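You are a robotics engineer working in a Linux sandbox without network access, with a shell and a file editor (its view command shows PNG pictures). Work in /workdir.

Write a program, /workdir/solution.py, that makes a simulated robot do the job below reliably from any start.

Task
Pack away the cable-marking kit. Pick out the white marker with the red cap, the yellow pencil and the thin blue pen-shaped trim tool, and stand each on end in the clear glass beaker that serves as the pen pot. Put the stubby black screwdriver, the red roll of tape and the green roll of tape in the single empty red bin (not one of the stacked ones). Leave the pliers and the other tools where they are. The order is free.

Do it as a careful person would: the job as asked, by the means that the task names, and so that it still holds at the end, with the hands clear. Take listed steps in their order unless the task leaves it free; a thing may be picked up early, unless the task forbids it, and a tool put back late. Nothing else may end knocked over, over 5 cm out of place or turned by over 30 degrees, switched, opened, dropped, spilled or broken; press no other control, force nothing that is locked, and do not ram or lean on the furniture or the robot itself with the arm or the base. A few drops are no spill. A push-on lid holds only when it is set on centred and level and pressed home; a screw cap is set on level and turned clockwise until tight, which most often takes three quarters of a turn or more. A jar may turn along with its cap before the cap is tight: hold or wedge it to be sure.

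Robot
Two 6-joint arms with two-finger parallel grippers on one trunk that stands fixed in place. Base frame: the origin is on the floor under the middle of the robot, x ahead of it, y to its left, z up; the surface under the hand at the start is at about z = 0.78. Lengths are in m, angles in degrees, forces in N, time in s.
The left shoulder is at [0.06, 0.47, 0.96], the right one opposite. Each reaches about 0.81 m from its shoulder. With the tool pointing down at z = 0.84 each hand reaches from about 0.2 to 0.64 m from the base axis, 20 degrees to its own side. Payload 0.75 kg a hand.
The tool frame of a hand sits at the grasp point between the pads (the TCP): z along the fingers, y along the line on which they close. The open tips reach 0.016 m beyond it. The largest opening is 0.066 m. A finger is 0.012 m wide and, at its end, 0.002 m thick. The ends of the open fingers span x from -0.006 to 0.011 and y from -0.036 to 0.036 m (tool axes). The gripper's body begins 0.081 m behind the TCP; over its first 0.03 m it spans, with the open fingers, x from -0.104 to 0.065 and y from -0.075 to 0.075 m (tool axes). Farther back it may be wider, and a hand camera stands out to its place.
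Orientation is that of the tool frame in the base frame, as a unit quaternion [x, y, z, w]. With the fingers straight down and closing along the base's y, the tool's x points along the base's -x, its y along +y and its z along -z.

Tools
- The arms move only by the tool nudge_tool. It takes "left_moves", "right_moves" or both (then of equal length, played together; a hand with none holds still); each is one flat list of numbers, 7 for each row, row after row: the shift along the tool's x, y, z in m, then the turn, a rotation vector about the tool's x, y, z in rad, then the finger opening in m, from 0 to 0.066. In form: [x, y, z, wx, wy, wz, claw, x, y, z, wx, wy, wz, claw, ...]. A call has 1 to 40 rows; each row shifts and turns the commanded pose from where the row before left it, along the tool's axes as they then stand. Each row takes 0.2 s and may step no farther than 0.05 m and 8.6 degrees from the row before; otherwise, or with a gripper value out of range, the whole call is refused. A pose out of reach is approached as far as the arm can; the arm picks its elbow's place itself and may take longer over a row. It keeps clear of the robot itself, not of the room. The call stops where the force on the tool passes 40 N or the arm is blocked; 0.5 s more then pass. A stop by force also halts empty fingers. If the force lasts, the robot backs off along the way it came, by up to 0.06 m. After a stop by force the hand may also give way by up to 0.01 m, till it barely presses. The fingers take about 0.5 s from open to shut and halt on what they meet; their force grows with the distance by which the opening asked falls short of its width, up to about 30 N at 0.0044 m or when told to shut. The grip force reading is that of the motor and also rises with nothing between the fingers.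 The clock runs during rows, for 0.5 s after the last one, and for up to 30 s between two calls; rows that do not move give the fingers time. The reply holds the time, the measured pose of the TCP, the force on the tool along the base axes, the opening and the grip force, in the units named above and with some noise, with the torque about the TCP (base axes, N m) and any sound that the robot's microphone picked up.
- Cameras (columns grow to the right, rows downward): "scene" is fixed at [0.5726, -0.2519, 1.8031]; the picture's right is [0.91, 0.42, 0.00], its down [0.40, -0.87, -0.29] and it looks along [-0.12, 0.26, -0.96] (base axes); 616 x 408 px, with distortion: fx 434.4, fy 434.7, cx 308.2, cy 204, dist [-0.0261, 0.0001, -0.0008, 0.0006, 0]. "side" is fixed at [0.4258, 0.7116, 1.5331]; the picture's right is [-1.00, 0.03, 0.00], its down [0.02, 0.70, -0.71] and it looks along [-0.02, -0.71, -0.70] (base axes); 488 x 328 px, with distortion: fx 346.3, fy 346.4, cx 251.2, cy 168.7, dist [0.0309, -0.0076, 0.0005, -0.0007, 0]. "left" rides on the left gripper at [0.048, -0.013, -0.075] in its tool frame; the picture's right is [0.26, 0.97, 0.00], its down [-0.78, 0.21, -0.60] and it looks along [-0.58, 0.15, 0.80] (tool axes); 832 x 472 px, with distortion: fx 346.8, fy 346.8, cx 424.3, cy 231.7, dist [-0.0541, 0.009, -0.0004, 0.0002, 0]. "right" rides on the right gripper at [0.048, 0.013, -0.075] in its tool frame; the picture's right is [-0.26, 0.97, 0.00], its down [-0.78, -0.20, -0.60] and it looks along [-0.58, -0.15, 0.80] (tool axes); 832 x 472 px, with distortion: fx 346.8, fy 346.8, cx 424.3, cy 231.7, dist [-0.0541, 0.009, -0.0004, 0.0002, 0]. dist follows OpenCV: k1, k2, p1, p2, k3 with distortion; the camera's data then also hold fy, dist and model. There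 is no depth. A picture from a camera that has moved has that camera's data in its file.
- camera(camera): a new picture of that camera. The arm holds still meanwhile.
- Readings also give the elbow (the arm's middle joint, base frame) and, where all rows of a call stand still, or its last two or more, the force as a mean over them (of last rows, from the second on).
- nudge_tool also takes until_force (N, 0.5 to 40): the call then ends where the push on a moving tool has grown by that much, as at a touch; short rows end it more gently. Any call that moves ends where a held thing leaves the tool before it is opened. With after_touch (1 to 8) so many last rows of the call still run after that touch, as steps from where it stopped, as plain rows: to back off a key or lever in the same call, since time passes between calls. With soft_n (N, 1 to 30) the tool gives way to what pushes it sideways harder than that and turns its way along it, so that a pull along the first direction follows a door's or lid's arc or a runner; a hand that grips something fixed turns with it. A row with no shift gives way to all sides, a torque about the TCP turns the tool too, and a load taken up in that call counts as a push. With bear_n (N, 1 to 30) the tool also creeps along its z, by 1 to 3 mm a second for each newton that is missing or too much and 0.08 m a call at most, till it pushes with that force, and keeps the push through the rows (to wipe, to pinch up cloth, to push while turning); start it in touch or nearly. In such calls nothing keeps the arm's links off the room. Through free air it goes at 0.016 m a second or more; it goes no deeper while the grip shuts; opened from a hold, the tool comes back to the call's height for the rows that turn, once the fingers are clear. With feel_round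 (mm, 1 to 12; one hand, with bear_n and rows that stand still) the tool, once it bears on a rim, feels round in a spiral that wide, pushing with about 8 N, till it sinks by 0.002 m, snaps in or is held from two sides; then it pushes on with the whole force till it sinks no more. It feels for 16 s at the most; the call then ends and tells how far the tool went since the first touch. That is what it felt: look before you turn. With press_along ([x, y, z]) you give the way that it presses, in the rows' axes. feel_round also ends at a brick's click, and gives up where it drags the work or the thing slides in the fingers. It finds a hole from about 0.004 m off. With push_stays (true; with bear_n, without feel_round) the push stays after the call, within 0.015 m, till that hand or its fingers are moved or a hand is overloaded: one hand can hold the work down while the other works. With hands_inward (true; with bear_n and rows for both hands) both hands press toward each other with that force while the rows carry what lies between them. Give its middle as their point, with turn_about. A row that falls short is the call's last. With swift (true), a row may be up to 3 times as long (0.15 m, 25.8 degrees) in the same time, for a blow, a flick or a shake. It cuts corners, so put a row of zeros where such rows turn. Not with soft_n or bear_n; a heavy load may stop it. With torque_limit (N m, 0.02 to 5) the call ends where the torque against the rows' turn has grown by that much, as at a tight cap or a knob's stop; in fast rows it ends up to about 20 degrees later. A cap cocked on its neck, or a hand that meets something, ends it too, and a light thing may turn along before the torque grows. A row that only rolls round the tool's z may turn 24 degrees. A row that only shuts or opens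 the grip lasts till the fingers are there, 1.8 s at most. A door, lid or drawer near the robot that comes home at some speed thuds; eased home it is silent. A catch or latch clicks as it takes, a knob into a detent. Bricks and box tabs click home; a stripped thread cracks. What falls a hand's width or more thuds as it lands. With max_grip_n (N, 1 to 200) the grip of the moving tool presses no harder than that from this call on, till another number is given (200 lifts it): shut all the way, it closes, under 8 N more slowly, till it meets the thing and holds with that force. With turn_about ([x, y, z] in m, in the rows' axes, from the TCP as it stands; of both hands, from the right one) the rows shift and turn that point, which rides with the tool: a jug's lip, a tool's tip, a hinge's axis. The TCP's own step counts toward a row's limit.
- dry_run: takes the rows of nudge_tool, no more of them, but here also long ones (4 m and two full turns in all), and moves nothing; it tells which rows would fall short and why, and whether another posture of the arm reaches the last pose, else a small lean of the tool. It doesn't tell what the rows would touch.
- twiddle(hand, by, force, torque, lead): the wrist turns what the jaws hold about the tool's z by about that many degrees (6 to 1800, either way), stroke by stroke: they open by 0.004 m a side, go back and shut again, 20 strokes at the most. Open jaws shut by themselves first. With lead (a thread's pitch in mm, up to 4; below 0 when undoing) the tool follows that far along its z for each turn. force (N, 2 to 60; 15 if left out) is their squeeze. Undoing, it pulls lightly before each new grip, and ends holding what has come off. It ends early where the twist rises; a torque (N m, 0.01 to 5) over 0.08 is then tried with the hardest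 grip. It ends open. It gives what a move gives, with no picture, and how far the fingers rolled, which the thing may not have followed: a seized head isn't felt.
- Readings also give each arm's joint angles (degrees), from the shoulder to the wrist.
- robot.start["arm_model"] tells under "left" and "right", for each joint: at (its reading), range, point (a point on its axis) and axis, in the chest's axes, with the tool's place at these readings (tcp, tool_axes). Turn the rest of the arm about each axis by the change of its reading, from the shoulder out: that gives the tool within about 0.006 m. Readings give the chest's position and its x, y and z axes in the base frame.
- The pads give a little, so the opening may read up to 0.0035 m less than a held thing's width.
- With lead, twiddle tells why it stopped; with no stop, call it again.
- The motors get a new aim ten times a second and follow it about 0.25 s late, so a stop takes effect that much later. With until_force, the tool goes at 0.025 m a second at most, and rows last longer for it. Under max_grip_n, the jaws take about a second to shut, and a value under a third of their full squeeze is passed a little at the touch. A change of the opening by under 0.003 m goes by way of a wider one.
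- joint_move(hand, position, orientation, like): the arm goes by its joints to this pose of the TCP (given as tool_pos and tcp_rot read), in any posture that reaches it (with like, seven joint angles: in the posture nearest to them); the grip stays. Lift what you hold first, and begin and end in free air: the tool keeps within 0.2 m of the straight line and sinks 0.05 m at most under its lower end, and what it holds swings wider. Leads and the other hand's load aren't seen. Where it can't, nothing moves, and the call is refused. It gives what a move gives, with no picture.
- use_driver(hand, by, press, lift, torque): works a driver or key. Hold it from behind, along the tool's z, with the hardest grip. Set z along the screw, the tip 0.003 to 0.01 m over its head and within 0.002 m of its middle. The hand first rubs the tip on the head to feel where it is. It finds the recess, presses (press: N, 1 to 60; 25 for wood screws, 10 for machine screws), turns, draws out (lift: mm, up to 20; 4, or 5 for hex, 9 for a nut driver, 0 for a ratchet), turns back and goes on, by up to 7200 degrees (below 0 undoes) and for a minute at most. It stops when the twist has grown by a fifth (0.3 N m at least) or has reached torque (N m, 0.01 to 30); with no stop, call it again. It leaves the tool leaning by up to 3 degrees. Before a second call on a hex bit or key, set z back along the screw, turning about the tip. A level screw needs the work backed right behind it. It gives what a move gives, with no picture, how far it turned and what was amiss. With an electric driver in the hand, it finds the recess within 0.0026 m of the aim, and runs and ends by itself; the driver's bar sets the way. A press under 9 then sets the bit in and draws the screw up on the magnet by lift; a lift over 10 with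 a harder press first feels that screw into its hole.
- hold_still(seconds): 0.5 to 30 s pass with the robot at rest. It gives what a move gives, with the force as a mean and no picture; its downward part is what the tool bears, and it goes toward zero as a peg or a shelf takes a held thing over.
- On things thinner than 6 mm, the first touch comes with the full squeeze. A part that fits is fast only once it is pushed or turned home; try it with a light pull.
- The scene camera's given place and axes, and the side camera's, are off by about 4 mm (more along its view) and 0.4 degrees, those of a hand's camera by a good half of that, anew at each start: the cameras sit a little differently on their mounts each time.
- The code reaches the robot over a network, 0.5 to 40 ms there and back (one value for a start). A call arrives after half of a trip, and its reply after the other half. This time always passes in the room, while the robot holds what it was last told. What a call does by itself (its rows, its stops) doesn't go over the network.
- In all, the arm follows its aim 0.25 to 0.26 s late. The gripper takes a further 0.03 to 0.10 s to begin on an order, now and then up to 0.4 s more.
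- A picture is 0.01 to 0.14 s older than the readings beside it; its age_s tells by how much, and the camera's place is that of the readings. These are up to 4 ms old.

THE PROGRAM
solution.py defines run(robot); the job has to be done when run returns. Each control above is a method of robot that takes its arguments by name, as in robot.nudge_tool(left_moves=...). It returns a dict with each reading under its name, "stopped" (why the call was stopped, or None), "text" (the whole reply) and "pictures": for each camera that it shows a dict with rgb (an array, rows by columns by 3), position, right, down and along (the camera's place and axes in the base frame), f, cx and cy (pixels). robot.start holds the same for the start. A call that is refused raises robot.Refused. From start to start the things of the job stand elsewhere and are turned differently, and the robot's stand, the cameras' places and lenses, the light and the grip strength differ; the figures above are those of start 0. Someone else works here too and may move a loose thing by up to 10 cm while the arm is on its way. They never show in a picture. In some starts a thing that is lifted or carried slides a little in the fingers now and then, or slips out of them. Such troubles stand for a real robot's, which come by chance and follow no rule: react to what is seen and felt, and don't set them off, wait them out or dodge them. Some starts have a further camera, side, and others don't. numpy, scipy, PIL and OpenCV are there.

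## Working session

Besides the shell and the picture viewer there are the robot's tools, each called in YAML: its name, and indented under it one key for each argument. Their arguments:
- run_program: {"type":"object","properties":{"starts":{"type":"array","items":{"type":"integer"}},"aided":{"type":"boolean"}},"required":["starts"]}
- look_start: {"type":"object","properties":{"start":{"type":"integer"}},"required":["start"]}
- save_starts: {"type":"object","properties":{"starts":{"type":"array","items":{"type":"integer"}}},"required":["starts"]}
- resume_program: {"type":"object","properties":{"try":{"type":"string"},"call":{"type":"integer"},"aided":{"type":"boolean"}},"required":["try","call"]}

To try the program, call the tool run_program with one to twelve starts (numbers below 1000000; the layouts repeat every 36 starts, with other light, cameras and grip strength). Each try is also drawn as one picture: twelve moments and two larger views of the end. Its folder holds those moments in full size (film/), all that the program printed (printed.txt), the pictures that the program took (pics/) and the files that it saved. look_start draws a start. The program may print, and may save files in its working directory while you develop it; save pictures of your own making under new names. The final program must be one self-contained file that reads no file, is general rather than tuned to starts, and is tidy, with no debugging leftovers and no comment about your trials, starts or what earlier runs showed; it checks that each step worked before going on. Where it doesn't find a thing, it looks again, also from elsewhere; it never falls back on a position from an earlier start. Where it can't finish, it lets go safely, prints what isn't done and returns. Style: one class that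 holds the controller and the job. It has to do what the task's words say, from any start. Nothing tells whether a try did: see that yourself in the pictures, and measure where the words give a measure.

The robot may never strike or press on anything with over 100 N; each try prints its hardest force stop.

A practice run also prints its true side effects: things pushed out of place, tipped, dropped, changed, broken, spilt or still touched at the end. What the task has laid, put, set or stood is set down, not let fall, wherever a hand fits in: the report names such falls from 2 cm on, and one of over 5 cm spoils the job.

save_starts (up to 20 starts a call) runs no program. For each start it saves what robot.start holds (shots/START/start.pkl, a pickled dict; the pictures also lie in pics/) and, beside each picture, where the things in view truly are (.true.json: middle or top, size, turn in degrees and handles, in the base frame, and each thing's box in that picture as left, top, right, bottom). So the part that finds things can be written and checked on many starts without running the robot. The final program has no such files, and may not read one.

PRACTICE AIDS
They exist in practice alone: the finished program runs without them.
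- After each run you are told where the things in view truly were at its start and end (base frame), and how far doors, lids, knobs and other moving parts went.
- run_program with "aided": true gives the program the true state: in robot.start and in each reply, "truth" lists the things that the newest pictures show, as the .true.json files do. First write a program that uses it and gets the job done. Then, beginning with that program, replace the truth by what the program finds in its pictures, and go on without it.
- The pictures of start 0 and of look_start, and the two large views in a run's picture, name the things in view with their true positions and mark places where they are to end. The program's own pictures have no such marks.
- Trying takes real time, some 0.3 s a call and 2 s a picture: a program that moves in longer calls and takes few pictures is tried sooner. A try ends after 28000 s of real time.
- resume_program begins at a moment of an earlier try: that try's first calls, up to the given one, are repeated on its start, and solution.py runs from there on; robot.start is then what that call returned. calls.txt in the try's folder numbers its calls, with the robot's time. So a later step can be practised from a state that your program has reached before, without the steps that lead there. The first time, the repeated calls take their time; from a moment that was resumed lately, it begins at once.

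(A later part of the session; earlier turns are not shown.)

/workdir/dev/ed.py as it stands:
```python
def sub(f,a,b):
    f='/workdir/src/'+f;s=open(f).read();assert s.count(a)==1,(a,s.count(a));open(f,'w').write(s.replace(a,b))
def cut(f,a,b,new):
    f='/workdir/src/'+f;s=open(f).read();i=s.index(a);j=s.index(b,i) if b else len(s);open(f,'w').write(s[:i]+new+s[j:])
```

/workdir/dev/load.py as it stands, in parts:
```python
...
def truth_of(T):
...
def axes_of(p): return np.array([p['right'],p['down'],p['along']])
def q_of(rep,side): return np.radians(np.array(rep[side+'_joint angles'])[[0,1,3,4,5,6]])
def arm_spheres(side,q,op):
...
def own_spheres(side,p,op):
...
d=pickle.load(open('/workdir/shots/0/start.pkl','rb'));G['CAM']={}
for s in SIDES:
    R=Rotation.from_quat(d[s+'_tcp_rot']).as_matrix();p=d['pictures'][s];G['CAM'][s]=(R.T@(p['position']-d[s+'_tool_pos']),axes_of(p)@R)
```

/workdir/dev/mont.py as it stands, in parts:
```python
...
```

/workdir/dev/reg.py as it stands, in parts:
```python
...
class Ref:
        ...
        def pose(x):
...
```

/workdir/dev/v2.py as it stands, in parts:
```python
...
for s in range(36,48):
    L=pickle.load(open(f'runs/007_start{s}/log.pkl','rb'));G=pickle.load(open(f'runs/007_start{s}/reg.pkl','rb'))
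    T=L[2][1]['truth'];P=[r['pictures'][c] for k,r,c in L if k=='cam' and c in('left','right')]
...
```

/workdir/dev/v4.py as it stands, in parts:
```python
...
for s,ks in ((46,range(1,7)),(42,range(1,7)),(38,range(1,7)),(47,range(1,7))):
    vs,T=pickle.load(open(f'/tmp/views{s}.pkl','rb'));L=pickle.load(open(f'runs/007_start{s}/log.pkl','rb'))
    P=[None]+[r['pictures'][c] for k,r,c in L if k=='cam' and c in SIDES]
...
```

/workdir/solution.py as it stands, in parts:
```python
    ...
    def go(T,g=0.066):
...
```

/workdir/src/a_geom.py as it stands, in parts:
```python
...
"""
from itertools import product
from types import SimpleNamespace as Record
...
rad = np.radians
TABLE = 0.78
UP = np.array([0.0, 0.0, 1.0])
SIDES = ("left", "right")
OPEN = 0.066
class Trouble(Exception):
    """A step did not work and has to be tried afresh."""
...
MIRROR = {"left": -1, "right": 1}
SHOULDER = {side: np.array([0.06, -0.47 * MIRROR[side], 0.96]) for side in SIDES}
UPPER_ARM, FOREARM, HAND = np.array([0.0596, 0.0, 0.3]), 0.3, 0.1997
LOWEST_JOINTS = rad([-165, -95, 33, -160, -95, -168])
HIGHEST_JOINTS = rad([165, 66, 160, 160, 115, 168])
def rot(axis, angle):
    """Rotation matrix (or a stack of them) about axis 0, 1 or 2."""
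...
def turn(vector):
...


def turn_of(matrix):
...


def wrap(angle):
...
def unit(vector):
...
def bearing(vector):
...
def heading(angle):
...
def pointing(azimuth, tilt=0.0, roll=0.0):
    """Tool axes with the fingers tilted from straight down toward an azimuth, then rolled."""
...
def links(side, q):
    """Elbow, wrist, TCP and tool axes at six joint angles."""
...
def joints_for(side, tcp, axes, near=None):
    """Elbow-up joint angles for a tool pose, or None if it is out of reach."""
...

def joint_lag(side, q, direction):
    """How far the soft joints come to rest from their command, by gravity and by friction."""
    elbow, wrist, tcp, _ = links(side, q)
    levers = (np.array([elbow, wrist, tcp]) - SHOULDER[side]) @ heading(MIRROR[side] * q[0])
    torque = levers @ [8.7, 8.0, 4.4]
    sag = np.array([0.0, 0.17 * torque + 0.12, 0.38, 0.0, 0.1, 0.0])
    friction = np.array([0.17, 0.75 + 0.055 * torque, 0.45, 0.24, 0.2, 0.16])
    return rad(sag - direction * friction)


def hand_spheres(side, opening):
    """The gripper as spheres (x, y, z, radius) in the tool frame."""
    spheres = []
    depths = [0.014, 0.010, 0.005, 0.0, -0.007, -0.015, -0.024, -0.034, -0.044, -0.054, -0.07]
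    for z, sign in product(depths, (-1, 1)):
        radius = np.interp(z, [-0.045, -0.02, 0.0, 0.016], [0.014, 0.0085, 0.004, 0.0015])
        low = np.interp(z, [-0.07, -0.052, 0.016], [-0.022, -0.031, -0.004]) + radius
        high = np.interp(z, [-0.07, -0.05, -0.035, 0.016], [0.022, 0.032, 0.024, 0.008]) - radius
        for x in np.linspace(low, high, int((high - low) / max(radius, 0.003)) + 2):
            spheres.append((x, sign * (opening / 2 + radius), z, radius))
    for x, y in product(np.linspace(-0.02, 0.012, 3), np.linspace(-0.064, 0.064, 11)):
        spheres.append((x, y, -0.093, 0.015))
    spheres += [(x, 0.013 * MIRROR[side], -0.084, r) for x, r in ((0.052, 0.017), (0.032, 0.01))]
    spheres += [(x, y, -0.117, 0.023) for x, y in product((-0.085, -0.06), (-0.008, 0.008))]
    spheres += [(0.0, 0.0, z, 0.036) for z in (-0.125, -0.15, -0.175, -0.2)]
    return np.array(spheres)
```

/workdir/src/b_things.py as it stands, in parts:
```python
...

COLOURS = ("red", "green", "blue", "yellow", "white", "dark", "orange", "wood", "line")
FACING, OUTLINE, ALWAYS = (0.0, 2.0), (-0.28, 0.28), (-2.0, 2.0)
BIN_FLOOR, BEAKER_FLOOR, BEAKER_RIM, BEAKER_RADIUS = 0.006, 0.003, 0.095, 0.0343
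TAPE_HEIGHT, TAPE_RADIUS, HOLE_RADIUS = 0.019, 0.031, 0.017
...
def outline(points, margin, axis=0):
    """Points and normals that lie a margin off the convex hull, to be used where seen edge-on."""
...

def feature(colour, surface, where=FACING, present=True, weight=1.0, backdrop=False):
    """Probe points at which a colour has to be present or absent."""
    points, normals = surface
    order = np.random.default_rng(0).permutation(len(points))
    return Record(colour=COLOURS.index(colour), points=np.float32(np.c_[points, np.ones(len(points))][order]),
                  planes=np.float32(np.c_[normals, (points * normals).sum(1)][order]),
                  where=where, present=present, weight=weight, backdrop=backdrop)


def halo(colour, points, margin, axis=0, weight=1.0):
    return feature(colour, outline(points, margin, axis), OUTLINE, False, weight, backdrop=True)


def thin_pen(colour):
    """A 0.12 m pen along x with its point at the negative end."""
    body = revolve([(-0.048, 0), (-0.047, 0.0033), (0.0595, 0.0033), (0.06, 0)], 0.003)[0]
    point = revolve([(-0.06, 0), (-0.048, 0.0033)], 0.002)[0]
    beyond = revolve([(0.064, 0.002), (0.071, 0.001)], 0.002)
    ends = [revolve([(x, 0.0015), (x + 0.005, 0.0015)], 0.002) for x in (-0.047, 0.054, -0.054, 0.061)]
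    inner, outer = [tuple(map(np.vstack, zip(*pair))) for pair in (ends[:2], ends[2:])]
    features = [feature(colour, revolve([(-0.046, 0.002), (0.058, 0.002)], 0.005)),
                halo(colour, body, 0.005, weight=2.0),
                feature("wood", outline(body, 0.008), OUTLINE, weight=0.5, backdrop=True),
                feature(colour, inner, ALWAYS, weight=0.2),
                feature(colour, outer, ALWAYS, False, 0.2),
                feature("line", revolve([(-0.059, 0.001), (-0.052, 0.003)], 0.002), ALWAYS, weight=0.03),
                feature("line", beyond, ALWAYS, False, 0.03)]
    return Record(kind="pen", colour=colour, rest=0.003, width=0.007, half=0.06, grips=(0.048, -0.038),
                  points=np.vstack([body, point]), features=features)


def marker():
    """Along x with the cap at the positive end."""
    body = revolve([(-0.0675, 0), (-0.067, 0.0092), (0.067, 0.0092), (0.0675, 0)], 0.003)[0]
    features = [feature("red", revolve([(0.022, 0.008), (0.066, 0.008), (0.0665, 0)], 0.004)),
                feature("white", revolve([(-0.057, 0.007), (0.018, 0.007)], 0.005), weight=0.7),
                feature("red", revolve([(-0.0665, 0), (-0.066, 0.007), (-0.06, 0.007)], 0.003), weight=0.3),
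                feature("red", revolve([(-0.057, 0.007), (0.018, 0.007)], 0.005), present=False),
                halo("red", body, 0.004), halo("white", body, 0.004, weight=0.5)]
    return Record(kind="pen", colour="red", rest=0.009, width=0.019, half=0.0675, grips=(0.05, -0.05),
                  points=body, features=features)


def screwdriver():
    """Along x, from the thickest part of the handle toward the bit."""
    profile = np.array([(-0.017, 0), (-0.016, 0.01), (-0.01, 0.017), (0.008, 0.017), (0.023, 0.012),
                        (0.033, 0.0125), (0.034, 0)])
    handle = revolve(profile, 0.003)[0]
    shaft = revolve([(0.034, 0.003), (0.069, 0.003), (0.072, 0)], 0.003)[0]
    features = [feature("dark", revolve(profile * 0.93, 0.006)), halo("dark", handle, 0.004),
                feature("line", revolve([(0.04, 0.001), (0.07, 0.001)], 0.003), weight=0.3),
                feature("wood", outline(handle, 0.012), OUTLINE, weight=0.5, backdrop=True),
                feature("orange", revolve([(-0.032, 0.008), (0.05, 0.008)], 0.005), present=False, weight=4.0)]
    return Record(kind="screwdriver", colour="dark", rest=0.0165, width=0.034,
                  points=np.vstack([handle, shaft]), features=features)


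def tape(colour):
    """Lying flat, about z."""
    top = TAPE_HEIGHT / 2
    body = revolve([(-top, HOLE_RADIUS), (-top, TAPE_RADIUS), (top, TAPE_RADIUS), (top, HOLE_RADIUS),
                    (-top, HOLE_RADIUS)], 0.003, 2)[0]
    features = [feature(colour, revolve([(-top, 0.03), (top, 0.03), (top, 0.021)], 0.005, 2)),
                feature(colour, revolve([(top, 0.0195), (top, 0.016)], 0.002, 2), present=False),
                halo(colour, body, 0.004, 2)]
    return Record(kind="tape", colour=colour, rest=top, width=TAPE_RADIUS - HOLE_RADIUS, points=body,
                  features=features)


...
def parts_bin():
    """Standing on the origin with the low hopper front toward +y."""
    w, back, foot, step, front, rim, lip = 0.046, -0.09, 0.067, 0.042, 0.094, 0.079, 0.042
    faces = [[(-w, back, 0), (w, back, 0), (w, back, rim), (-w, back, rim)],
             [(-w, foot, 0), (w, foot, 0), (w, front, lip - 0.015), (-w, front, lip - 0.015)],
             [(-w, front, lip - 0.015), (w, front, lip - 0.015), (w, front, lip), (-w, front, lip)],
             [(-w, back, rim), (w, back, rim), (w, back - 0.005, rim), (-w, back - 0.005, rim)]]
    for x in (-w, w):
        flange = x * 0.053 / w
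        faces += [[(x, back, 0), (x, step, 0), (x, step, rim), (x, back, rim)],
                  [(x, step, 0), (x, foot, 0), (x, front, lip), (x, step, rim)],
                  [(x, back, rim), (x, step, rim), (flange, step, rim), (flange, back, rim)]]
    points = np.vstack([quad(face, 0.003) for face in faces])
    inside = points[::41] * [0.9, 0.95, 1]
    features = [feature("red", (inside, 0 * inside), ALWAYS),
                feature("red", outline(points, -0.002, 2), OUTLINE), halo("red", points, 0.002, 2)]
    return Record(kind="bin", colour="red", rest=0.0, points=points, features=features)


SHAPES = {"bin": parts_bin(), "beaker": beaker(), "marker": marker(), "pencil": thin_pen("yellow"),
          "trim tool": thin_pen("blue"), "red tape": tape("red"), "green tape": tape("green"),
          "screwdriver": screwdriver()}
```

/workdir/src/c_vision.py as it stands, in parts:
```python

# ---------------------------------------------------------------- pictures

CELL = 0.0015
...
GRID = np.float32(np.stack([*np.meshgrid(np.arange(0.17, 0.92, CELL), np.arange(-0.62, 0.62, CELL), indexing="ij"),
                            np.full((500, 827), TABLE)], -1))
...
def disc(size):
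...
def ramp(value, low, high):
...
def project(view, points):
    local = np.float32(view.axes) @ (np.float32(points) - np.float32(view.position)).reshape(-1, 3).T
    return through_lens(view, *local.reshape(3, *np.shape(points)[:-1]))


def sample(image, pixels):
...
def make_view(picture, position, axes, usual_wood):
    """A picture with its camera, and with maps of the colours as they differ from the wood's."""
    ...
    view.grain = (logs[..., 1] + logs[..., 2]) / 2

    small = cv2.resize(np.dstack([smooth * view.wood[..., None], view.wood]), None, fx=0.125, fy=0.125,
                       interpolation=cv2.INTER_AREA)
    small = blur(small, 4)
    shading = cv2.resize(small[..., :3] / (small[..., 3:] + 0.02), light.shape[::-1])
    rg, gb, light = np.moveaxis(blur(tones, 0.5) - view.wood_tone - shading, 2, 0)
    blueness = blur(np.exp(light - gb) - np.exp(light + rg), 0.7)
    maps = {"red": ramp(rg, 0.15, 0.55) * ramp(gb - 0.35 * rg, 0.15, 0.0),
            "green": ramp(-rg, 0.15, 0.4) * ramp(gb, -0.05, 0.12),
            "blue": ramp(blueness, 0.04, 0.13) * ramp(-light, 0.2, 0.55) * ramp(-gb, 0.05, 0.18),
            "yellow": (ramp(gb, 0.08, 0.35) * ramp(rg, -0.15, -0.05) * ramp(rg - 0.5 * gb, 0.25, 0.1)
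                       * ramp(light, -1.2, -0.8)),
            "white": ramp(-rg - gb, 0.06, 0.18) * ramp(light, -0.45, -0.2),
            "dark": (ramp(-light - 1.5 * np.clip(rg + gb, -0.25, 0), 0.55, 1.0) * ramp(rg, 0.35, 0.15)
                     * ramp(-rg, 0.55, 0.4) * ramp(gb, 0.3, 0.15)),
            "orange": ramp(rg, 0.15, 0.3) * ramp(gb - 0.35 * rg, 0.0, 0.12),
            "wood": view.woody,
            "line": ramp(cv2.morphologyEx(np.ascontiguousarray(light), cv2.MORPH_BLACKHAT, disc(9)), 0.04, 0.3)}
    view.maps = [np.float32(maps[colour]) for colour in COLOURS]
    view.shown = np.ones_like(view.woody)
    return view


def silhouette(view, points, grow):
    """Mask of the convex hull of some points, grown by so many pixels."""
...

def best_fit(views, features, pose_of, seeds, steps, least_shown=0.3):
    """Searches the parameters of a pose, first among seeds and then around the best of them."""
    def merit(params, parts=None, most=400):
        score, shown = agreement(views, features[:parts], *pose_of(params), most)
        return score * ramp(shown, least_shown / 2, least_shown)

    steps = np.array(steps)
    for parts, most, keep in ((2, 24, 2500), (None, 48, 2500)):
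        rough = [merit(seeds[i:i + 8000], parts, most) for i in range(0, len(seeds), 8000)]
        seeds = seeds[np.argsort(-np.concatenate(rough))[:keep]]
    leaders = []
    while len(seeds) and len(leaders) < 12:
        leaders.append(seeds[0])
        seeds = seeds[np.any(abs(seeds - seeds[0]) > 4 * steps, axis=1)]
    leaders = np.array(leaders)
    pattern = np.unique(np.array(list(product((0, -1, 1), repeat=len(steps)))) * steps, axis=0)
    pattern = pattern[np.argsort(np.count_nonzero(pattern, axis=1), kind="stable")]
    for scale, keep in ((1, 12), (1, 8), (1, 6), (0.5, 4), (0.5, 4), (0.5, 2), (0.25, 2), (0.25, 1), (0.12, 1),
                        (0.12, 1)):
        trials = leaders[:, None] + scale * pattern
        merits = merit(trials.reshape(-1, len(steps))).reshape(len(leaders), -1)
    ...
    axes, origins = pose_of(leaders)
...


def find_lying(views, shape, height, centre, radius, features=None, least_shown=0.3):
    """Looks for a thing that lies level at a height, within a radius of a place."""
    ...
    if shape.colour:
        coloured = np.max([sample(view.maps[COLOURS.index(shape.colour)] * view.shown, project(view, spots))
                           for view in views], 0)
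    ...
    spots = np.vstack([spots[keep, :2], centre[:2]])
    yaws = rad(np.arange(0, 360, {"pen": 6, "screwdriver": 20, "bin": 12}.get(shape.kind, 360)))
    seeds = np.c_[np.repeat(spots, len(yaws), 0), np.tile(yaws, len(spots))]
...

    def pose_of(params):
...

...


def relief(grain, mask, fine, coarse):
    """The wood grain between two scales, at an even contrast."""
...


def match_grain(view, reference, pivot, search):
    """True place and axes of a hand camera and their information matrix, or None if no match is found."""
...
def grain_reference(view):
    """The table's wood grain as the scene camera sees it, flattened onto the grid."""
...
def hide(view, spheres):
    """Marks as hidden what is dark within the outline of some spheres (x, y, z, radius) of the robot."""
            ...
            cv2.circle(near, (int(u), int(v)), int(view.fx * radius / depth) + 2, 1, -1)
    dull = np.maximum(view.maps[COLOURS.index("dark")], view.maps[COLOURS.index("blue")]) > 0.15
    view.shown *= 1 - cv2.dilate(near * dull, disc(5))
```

View /workdir/view/a.png

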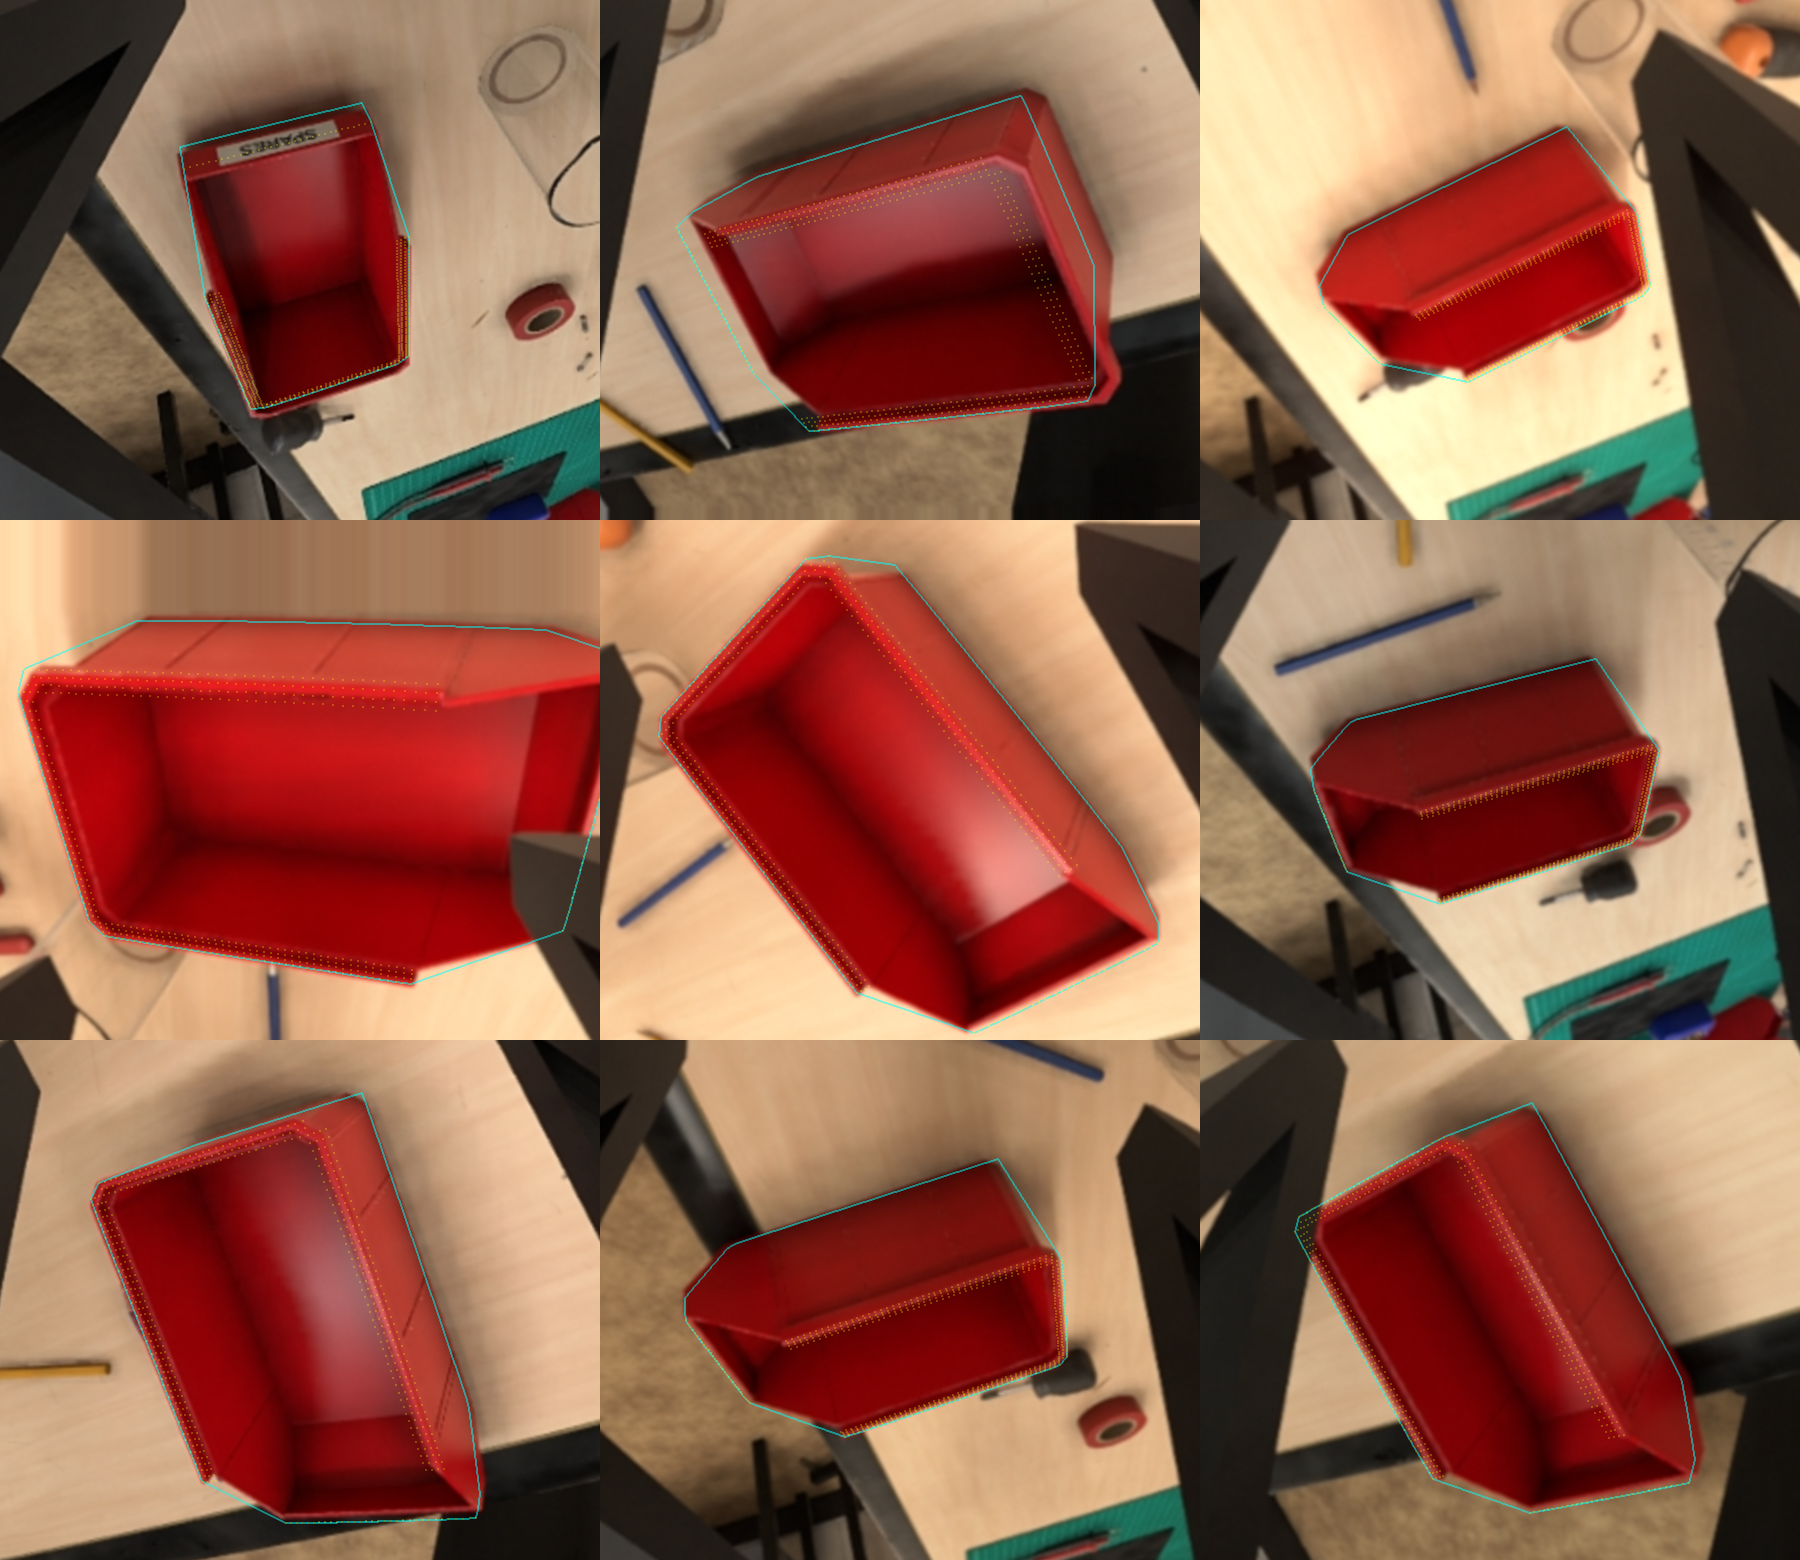

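```bash
cd /workdir/dev; python3 - <<'EOF'
from ed import *
C='c_vision.py';B='b_things.py'
sub(C,'ramp(rg, 0.15, 0.55) *','ramp(rg - 0.7 * np.clip(gb, -0.3, 0), 0.15, 0.5) *')
sub(B,'''    features = [feature("red", (inside, 0 * inside), ALWAYS),
                feature("red", outline(points, -0.002, 2), OUTLINE), halo("red", points, 0.002, 2)]''','''    features = [feature("red", outline(points, -0.003, 2), OUTLINE), halo("red", points, 0.003, 2),
                feature("red", (inside, 0 * inside), ALWAYS, weight=0.4)]''')
open('../src/'+C,'a').write('''
def table_top(view):
    """Grid mask of bare wood, and x of the wood's front edge at each grid column."""
    wood = np.uint8(sample(view.woody * view.shown, project(view, GRID)) > 0.5)
    middle = abs(GRID[0, :, 1]) < 0.4
    _, labels, stats, _ = cv2.connectedComponentsWithStats(cv2.morphologyEx(wood, cv2.MORPH_OPEN, disc(7)) * middle)
    first = (labels == 1 + stats[1:, cv2.CC_STAT_AREA].argmax()).argmax(0)
    level = middle & (abs(first - np.median(first[middle])) < 10)
    edge = np.polyval(np.polyfit(GRID[0, level, 1], GRID[first[level], 0, 0], 1), GRID[0, :, 1])
    return wood * (GRID[..., 0] > edge), edge


def edging(edge):
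    """Spheres that cover the black strip along the table's front."""
    line = np.c_[edge, GRID[0, :, 1:]][::5]
    return np.vstack([np.c_[line - [back, 0, 0], np.full(len(line), 0.008)] for back in (0.01, 0.022, 0.034, 0.046)])

''')
EOF
cd ..; cat > dev/p1.py <<'EOF'
from load import *
from mont import mont
import os,copy
def report(s,v,vs,T):
    o='%d'%s;F={};t=time.time()
    for n,sh in SHAPES.items():
        F[n]=f=find_lying([v],sh,TABLE+sh.rest,np.array([.5,0]),.55)
        if vs and n=='bin':
            F[n]=find_lying(vs,sh,TABLE+sh.rest,f.origin,.015)
    off=np.median([F[n].origin-T[n][0] for n in T],0)
    for n,f in F.items():
        if n not in T:continue
        e=(f.origin-T[n][0]-off)*1e3;a=np.degrees(wrap(f.params[2]-T[n][1])) if SHAPES[n].kind not in('tape','beaker') else 0
        o+='|%s %.2f %.0f/%.0f'%(n[:3],f.score,np.linalg.norm(e),abs(a))
    print(o,'%.0fs'%(time.time()-t))
for s in map(int,sys.argv[2:]):
    L=pickle.load(open(f'runs/007_start{s}/log.pkl','rb'));p=L[2][1]['pictures']['scene'];T=truth_of(L[2][1]['truth'])
    v=make_view(p,p['position'],axes_of(p),np.zeros(3))
    for a in SIDES:hide(v,arm_spheres(a,q_of(L[1][1],a),.066))
    wood,edge=table_top(v);hide(v,edging(edge))
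    if sys.argv[1]=='s':report(s,v,None,T);continue
    vs=[v];k2=0;Gs=pickle.load(open(f'runs/007_start{s}/reg.pkl','rb'))
    for k,r,c in L:
        if k=='cam' and c in SIDES:
            p=r['pictures'][c];h=make_view(p,p['position'],axes_of(p),np.zeros(3));hide(h,own_spheres(c,p,.066))
            h.position,h.axes=Gs[k2][3][4:6];k2+=1;hide(h,edging(edge));vs.append(h)
    report(s,v,vs,T)
EOF
export OMP_NUM_THREADS=1 OPENBLAS_NUM_THREADS=1; python3 dev/p1.py m 42 36 37 38 39 40 >/tmp/a.txt 2>&1 & python3 dev/p1.py m 47 41 43 44 45 46; wait; cat /tmp/a.txt
```

```text
47|bin 0.96 2/0|bea 0.83 1/0|mar 0.88 2/1|pen 0.91 10/180|tri 0.94 0/1|red 0.93 2/0|gre 0.88 0/0|scr 0.92 5/4 3s
41|bin 0.95 3/1|bea 0.91 2/0|mar 0.93 1/0|pen 0.92 10/180|tri 0.93 0/0|red 0.90 3/0|gre 0.94 3/0|scr 0.94 3/4 3s
43|bin 0.96 2/0|bea 0.88 1/0|mar 0.95 0/0|pen 0.96 1/0|tri 0.97 2/0|red 0.93 2/0|gre 0.98 1/0|scr 0.94 1/4 3s
44|bin 0.81 8/180|bea 0.90 1/0|mar 0.91 2/0|pen 0.92 1/0|tri 0.95 1/1|red 0.93 1/0|gre 0.87 1/0|scr 0.96 3/3 3s
45|bin 0.96 2/0|bea 0.89 1/0|mar 0.89 1/1|pen 0.92 1/0|tri 0.94 1/0|red 0.91 0/0|gre 0.87 0/0|scr 0.93 3/3 3s
46|bin 0.84 6/179|bea 0.88 2/0|mar 0.86 2/0|pen 0.93 1/1|tri 0.95 3/0|red 0.94 3/0|gre 0.90 2/0|scr 0.93 3/5 3s
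42|bin 0.93 3/0|bea 0.86 1/0|mar 0.83 2/1|pen 0.90 2/1|tri 0.86 0/1|red 0.87 3/0|gre 0.81 0/0|scr 0.88 2/0 3s
36|bin 0.93 2/0|bea 0.89 1/0|mar 0.95 2/0|pen 0.94 2/1|tri 0.95 1/0|red 0.94 1/0|gre 0.91 0/0|scr 0.84 5/1 3s
37|bin 0.95 2/0|bea 0.79 1/0|mar 0.84 3/0|pen 0.79 2/1|tri 0.88 8/180|red 0.95 2/0|gre 0.83 1/0|scr 0.96 5/3 3s
38|bin 0.95 2/1|bea 0.85 1/0|mar 0.92 1/0|pen 0.92 1/0|tri 0.95 1/0|red 0.91 1/0|gre 0.87 1/0|scr 0.96 3/7 3s
39|bin 0.96 2/1|bea 0.83 0/0|mar 0.89 2/0|pen 0.93 1/0|tri 0.89 0/0|red 0.90 2/0|gre 0.83 1/0|scr 0.95 3/5 3s
40|bin 0.81 2/180|bea 0.88 0/0|mar 0.90 3/1|pen 0.91 2/1|tri 0.89 2/1|red 0.91 1/0|gre 0.85 0/0|scr 0.96 4/4 3s
```

```bash
cd /workdir/dev; python3 - <<'EOF'
from ed import *
C='c_vision.py';B='b_things.py';A='a_geom.py'
s=open('../src/'+B).read()
s=s.replace(', backdrop=True','').replace(', backdrop=False','').replace(', backdrop=backdrop','').replace('colour=COLOURS.index(colour)','colour=colour')
s=s.replace('COLOURS = ("red", "green", "blue", "yellow", "white", "dark", "orange", "wood", "line")\n','')
open('../src/'+B,'w').write(s)
sub(B,'def thin_pen(colour):','''def beads(places, radii):
    """Spheres (x, y, z, radius) along x."""
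    return np.c_[places, np.zeros((len(places), 2)), radii * np.ones(len(places))]


def thin_pen(colour):''')
sub(B,'''    return Record(kind="pen", colour=colour, rest=0.003, width=0.007, half=0.06, grips=(0.048, -0.038),
                  points=np.vstack([body, point]), features=features)''','''    return Record(kind="pen", colour=colour, rest=0.003, half=0.06, features=features,
                  grips=((0.047, 0.007, 0.0), (-0.038, 0.007, 0.3)), points=np.vstack([body, point]),
                  spheres=beads(np.linspace(-0.057, 0.057, 24), 0.0035))''')
sub(B,'''    return Record(kind="pen", colour="red", rest=0.009, width=0.019, half=0.0675, grips=(0.05, -0.05),
                  points=body, features=features)''','''    return Record(kind="pen", colour="red", rest=0.009, half=0.0675, features=features,
                  grips=((0.048, 0.02, 0.3), (-0.048, 0.018, 0.0)), points=body,
                  spheres=beads(np.linspace(-0.06, 0.06, 16), 0.01))''')
sub(B,'''    return Record(kind="screwdriver", colour="dark", rest=0.0165, width=0.034,
                  points=np.vstack([handle, shaft]), features=features)''','''    spheres = np.vstack([beads([-0.002, 0.006, 0.015, 0.024], [0.017, 0.017, 0.015, 0.013]),
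                         beads(np.linspace(0.038, 0.07, 8), 0.003)])
    return Record(kind="screwdriver", colour="dark", rest=0.0165, features=features,
                  grips=((0.002, 0.034, 0.0), (0.052, 0.006, 1.0)), points=np.vstack([handle, shaft]), spheres=spheres)''')
sub(B,'''    return Record(kind="tape", colour=colour, rest=top, width=TAPE_RADIUS - HOLE_RADIUS, points=body,
                  features=features)''','''    spheres = np.array([[*(0.025 * heading(angle) + z * UP), 0.0065]
                        for angle, z in product(rad(np.arange(0, 360, 15)), (-0.003, 0.003))])
    return Record(kind="tape", colour=colour, rest=top, features=features, points=body, spheres=spheres)''')
sub(B,'w, back, foot, step, front, rim, lip = 0.046,','w, back, foot, step, front, rim, lip = 0.0455,')
s=open('../src/'+C).read()
s=s.replace('view.maps[COLOURS.index(shape.colour)]','view.maps[shape.colour]')
open('../src/'+C,'w').write(s)
sub(C,'    view.maps = [np.float32(maps[colour]) for colour in COLOURS]\n','''    view.maps = {colour: np.float32(values) for colour, values in maps.items()}
    view.dull = (np.maximum(maps["dark"], maps["blue"]) > 0.15) & (gb > -0.42)
''')
cut(C,'    dull = np.maximum','    view.shown *=','')
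sub(C,'near * dull','near * view.dull')
cut(C,'def find_lying','def relief','''def find_lying(views, shape, features, height, centre, radius):
    """Looks for a thing that lies level at a height, within a radius of a place."""
    spots = GRID[::8, ::8].copy() if shape.kind == "bin" else GRID[::3, ::3].copy()
    spots[..., 2] = height + {"tape": TAPE_HEIGHT / 2, "bin": 0.04}.get(shape.kind, 0.0)
    anchors = {"pen": (0.044,) if shape.colour == "red" else (-0.03, 0.04)}.get(shape.kind, (0.0,))
    keep = np.linalg.norm(spots[..., :2] - centre[:2], axis=-1) < radius + max(anchors) + 0.005
    if shape.colour:
        coloured = np.max([sample(view.maps[shape.colour] * view.shown, project(view, spots)) for view in views], 0)
        keep &= (cv2.dilate(coloured, disc(13)) if shape.kind == "tape" else coloured) > 0.3
    spots = np.vstack([spots[keep, :2], centre[:2]])
    yaws = rad(np.arange(0, 360, {"pen": 6, "screwdriver": 20, "bin": 12}.get(shape.kind, 360)))
    seeds = np.c_[np.repeat(spots, len(yaws), 0), np.tile(yaws, len(spots))]
    seeds = np.vstack([seeds - anchor * heading(seeds[:, 2]) for anchor in anchors])

    def pose_of(params):
        return rot(2, params[:, 2]), np.c_[params[:, :2], np.full(len(params), height)]

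    steps = {"pen": (0.002, 0.002, 0.035), "screwdriver": (0.002, 0.002, 0.1),
             "bin": (0.004, 0.004, 0.06)}.get(shape.kind, (0.002, 0.002, 0.0))
    fits = [best_fit(views, features, pose_of, seeds, steps)]
    if shape.kind in ("pen", "bin"):
        along = fits[0].axes[:, 0 if shape.kind == "pen" else 1]
        for flip in (0, np.pi):
            seeds = fits[0].params + flip * UP + np.linspace(-0.016, 0.016, 9)[:, None] * along
            fits.append(best_fit(views, features, pose_of, seeds, steps))
    return max(fits, key=lambda fit: fit.score)


def find_leaning(views, shape, foot):
    """Looks for a pen that stands on the floor of a beaker and leans on its rim."""
    radius = shape.spheres[0, 3]

    def pose_of(params):
        spread = np.maximum(np.linalg.norm(params[:, :2], axis=1, keepdims=True) / (0.032 - radius), 1)
        bottom = foot + np.c_[params[:, :2] / spread, np.full(len(params), BEAKER_FLOOR + radius / 3)]
        upward = unit(foot + BEAKER_RIM * UP + (0.033 - radius) * heading(params[:, 2]) - bottom)
        along, across = upward * params[:, 3:], heading(bearing(upward) + np.pi / 2)
        return np.dstack([along, across, np.cross(along, across)]), bottom + shape.half * upward

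    places = np.arange(-0.03, 0.031, 0.005)
    seeds = np.array([seed for seed in product(places, places, rad(np.arange(0, 360, 10)), (-1, 1))
                      if np.hypot(*seed[:2]) < 0.034 - radius])
    return best_fit(views, off_table(shape), pose_of, seeds, (0.002, 0.002, 0.07, 0.0))


def find_held(views, shape, tcp, axes, hold):
    """Looks for a thing between the fingers, where it may have slid or swung; gives its pose in the tool frame."""
    def hold_of(params):
        swing, pinch = rot(1, params[:, 2]), np.array([0.002, 0.0, 0.01])
        return swing @ hold.axes, pinch + swing @ (hold.origin - pinch) + params[:, [0, 0, 1]] * [1, 0, 1]

    def pose_of(params):
        held_axes, held_origins = hold_of(params)
        return axes @ held_axes, tcp + (held_origins + params[:, 3:] * [0, 1, 0]) @ axes.T

    seeds = np.array(list(product(np.arange(-0.02, 0.021, 0.004), np.arange(-0.008, 0.009, 0.004),
                                  rad(np.arange(-60, 61, 3)), (0.0,))))
    fit = best_fit(views, off_table(shape), pose_of, seeds, (0.002, 0.002, 0.025, 0.0))
    (fit.axes,), (fit.origin,) = hold_of(fit.params[None])
    return fit


def off_table(shape, in_bin=False):
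    """The features of a shape that do not need the table behind it."""
    return [part for part in shape.features if part.colour not in ("wood", "line")
            and not (in_bin and part.colour == "red" and part.where == OUTLINE)]


''')
sub(C,'def best_fit(views, features, pose_of, seeds, steps, least_shown=0.3):','def best_fit(views, features, pose_of, seeds, steps):')
sub(C,'ramp(shown, least_shown / 2, least_shown)','ramp(shown, 0.15, 0.3)')
sub(A,'def hand_spheres(side, opening):','@lru_cache(maxsize=None)\ndef hand_spheres(side, opening):')
sub(A,'from itertools','from functools import lru_cache\nfrom itertools')
sub(A,'''def joint_lag(''','''def joint_lag(''')
EOF
cat > ../src/d_plan.py <<'EOF'

# ---------------------------------------------------------------- planning

POOR, HOPELESS = 7.0, 16.0


def placed(points, axes, origin):
    """Points or spheres of a body, carried to its pose."""
    return np.c_[points[:, :3] @ axes.T + origin, points[:, 3:]]


def excess(value, allowed, scale):
    return (max(0.0, value - allowed) / scale) ** 2


def clearance(obstacles, spheres, shifts=((0, 0, 0),)):
    """Least gap between obstacle points and spheres that are moved through some shifts."""
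    centres = spheres[:, :3] + np.array(shifts)[:, None]
    return min((obstacles.query(centres, distance_upper_bound=0.065)[0] - spheres[:, 3]).min(), 0.029)


def crowding(gap, wanted):
    return 4 * excess(wanted, gap, wanted) + excess(0.003, gap, 0.0009)


def cheapest(cost, seeds, steps):
    """Descends from the two best seeds; cost(params, bound) may stop counting at the bound."""
    ranked = [(np.inf, None)] * 2
    for seed in np.array(seeds, float):
        ranked = sorted(ranked + [(cost(seed, ranked[1][0]), seed)], key=lambda entry: entry[0])[:2]
    results = []
    for value, params in ranked:
        for scale, step in product((1, 1, 0.5, 0.5, 0.25), np.diag(steps)):
            for trial in (params + scale * step, params - scale * step):
                trial_value = cost(trial, value)
                if trial_value < value:
                    value, params = trial_value, trial
                    break
        results.append((value, params))
    return min(results, key=lambda entry: entry[0])


def grasp_pose(thing, option):
    """Tool pose, opening and own cost of one way to grasp a thing that lies level."""
    shape = thing.shape
    along, width, cost = option.grip
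    if shape.kind == "tape":
        level = pointing(option.yaw)
        point = thing.origin + along * level[:, 1]
    else:
        level = pointing(bearing(thing.axes[:, 0]) + option.yaw)
        point = thing.origin + along * thing.axes[:, 0]
    pitched = level @ rot(1, option.pitch)
    axes = turn(option.cant * level[:, 0]) @ pitched
    opening = round(min(OPEN, width + 0.02), 3)
    tips = np.array([(x, y * opening / 2, 0.016) for x, y in product((-0.005, 0.005), (-1, 1))]) @ axes[2]
    lowest = thing.origin[2] - shape.rest + (-0.0015 if shape.rest < 0.005 else 0.003)
    tcp = point - 0.002 * axes[:, 0] + axes[:, 2] * (lowest - tips.min() - point[2]) / axes[2, 2]
    around = opening == OPEN
    entry = 0.008 * UP - 0.03 * heading(bearing(axes[:, 2])) if around else 0.022 * UP
    cost += (option.pitch / rad(24 if shape.kind == "pen" else 40)) ** 2
    cost += (option.cant / rad({"pen": 9, "tape": 14}.get(shape.kind, 18))) ** 2
    hold = Record(axes=pitched.T @ thing.axes,
                  origin=axes.T @ (point - tcp) + pitched.T @ (thing.origin - point), width=width)
    return Record(option=option, tcp=tcp, axes=axes, opening=opening, entry=entry, around=around, hold=hold, cost=cost)


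def grasp_options(shape):
    """Where to pinch (place, width, cost), the hand's yaw, and its pitch and cant from upright."""
    if shape.kind == "tape":
        wall, yaws = (TAPE_RADIUS + HOLE_RADIUS) / 2, np.arange(0, 360, 30)
        ways = [*product([(wall, 0.015, 0.0), (-wall, 0.015, 0.0)], yaws, range(-24, 25, 8), (0, -8, 8, -16, 16)),
                *product([(0.0, 2 * TAPE_RADIUS, 2.5)], np.arange(0, 360, 15), range(-55, -19, 5), (0,))]
    else:
        ways = product(shape.grips, (0, 180), range(-40, 41, 8), (0, -7, 7, -14, 14))
    return [Record(grip=grip, yaw=rad(yaw), pitch=rad(pitch), cant=rad(cant)) for grip, yaw, pitch, cant in ways]


def beaker_site(side, shape, hold, pot):
    """Ways to stand a held pen in the beaker: azimuth, lean, its foot's place, and its height over the floor."""
    down = hold.axes[:, 0] * np.sign(hold.axes[:, 0] @ hold.origin)
    foot = hold.origin + shape.half * down
    radius = shape.spheres[0, 3]

    def pose_of(params):
        azimuth, lean, along, across, gap = params
        axes = pointing(azimuth, np.arctan2(abs(down[0]), down[2]) - lean, 0.0 if down[0] > 0 else np.pi)
        spot = pot.origin + along * heading(azimuth) + across * heading(azimuth + np.pi / 2)
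        cost = ((gap / 0.012) ** 2 + excess(0.003, gap, 0.001) + excess(rad(10), lean, rad(12))
                + excess(np.hypot(along, across), 0.028 - radius, 0.002))
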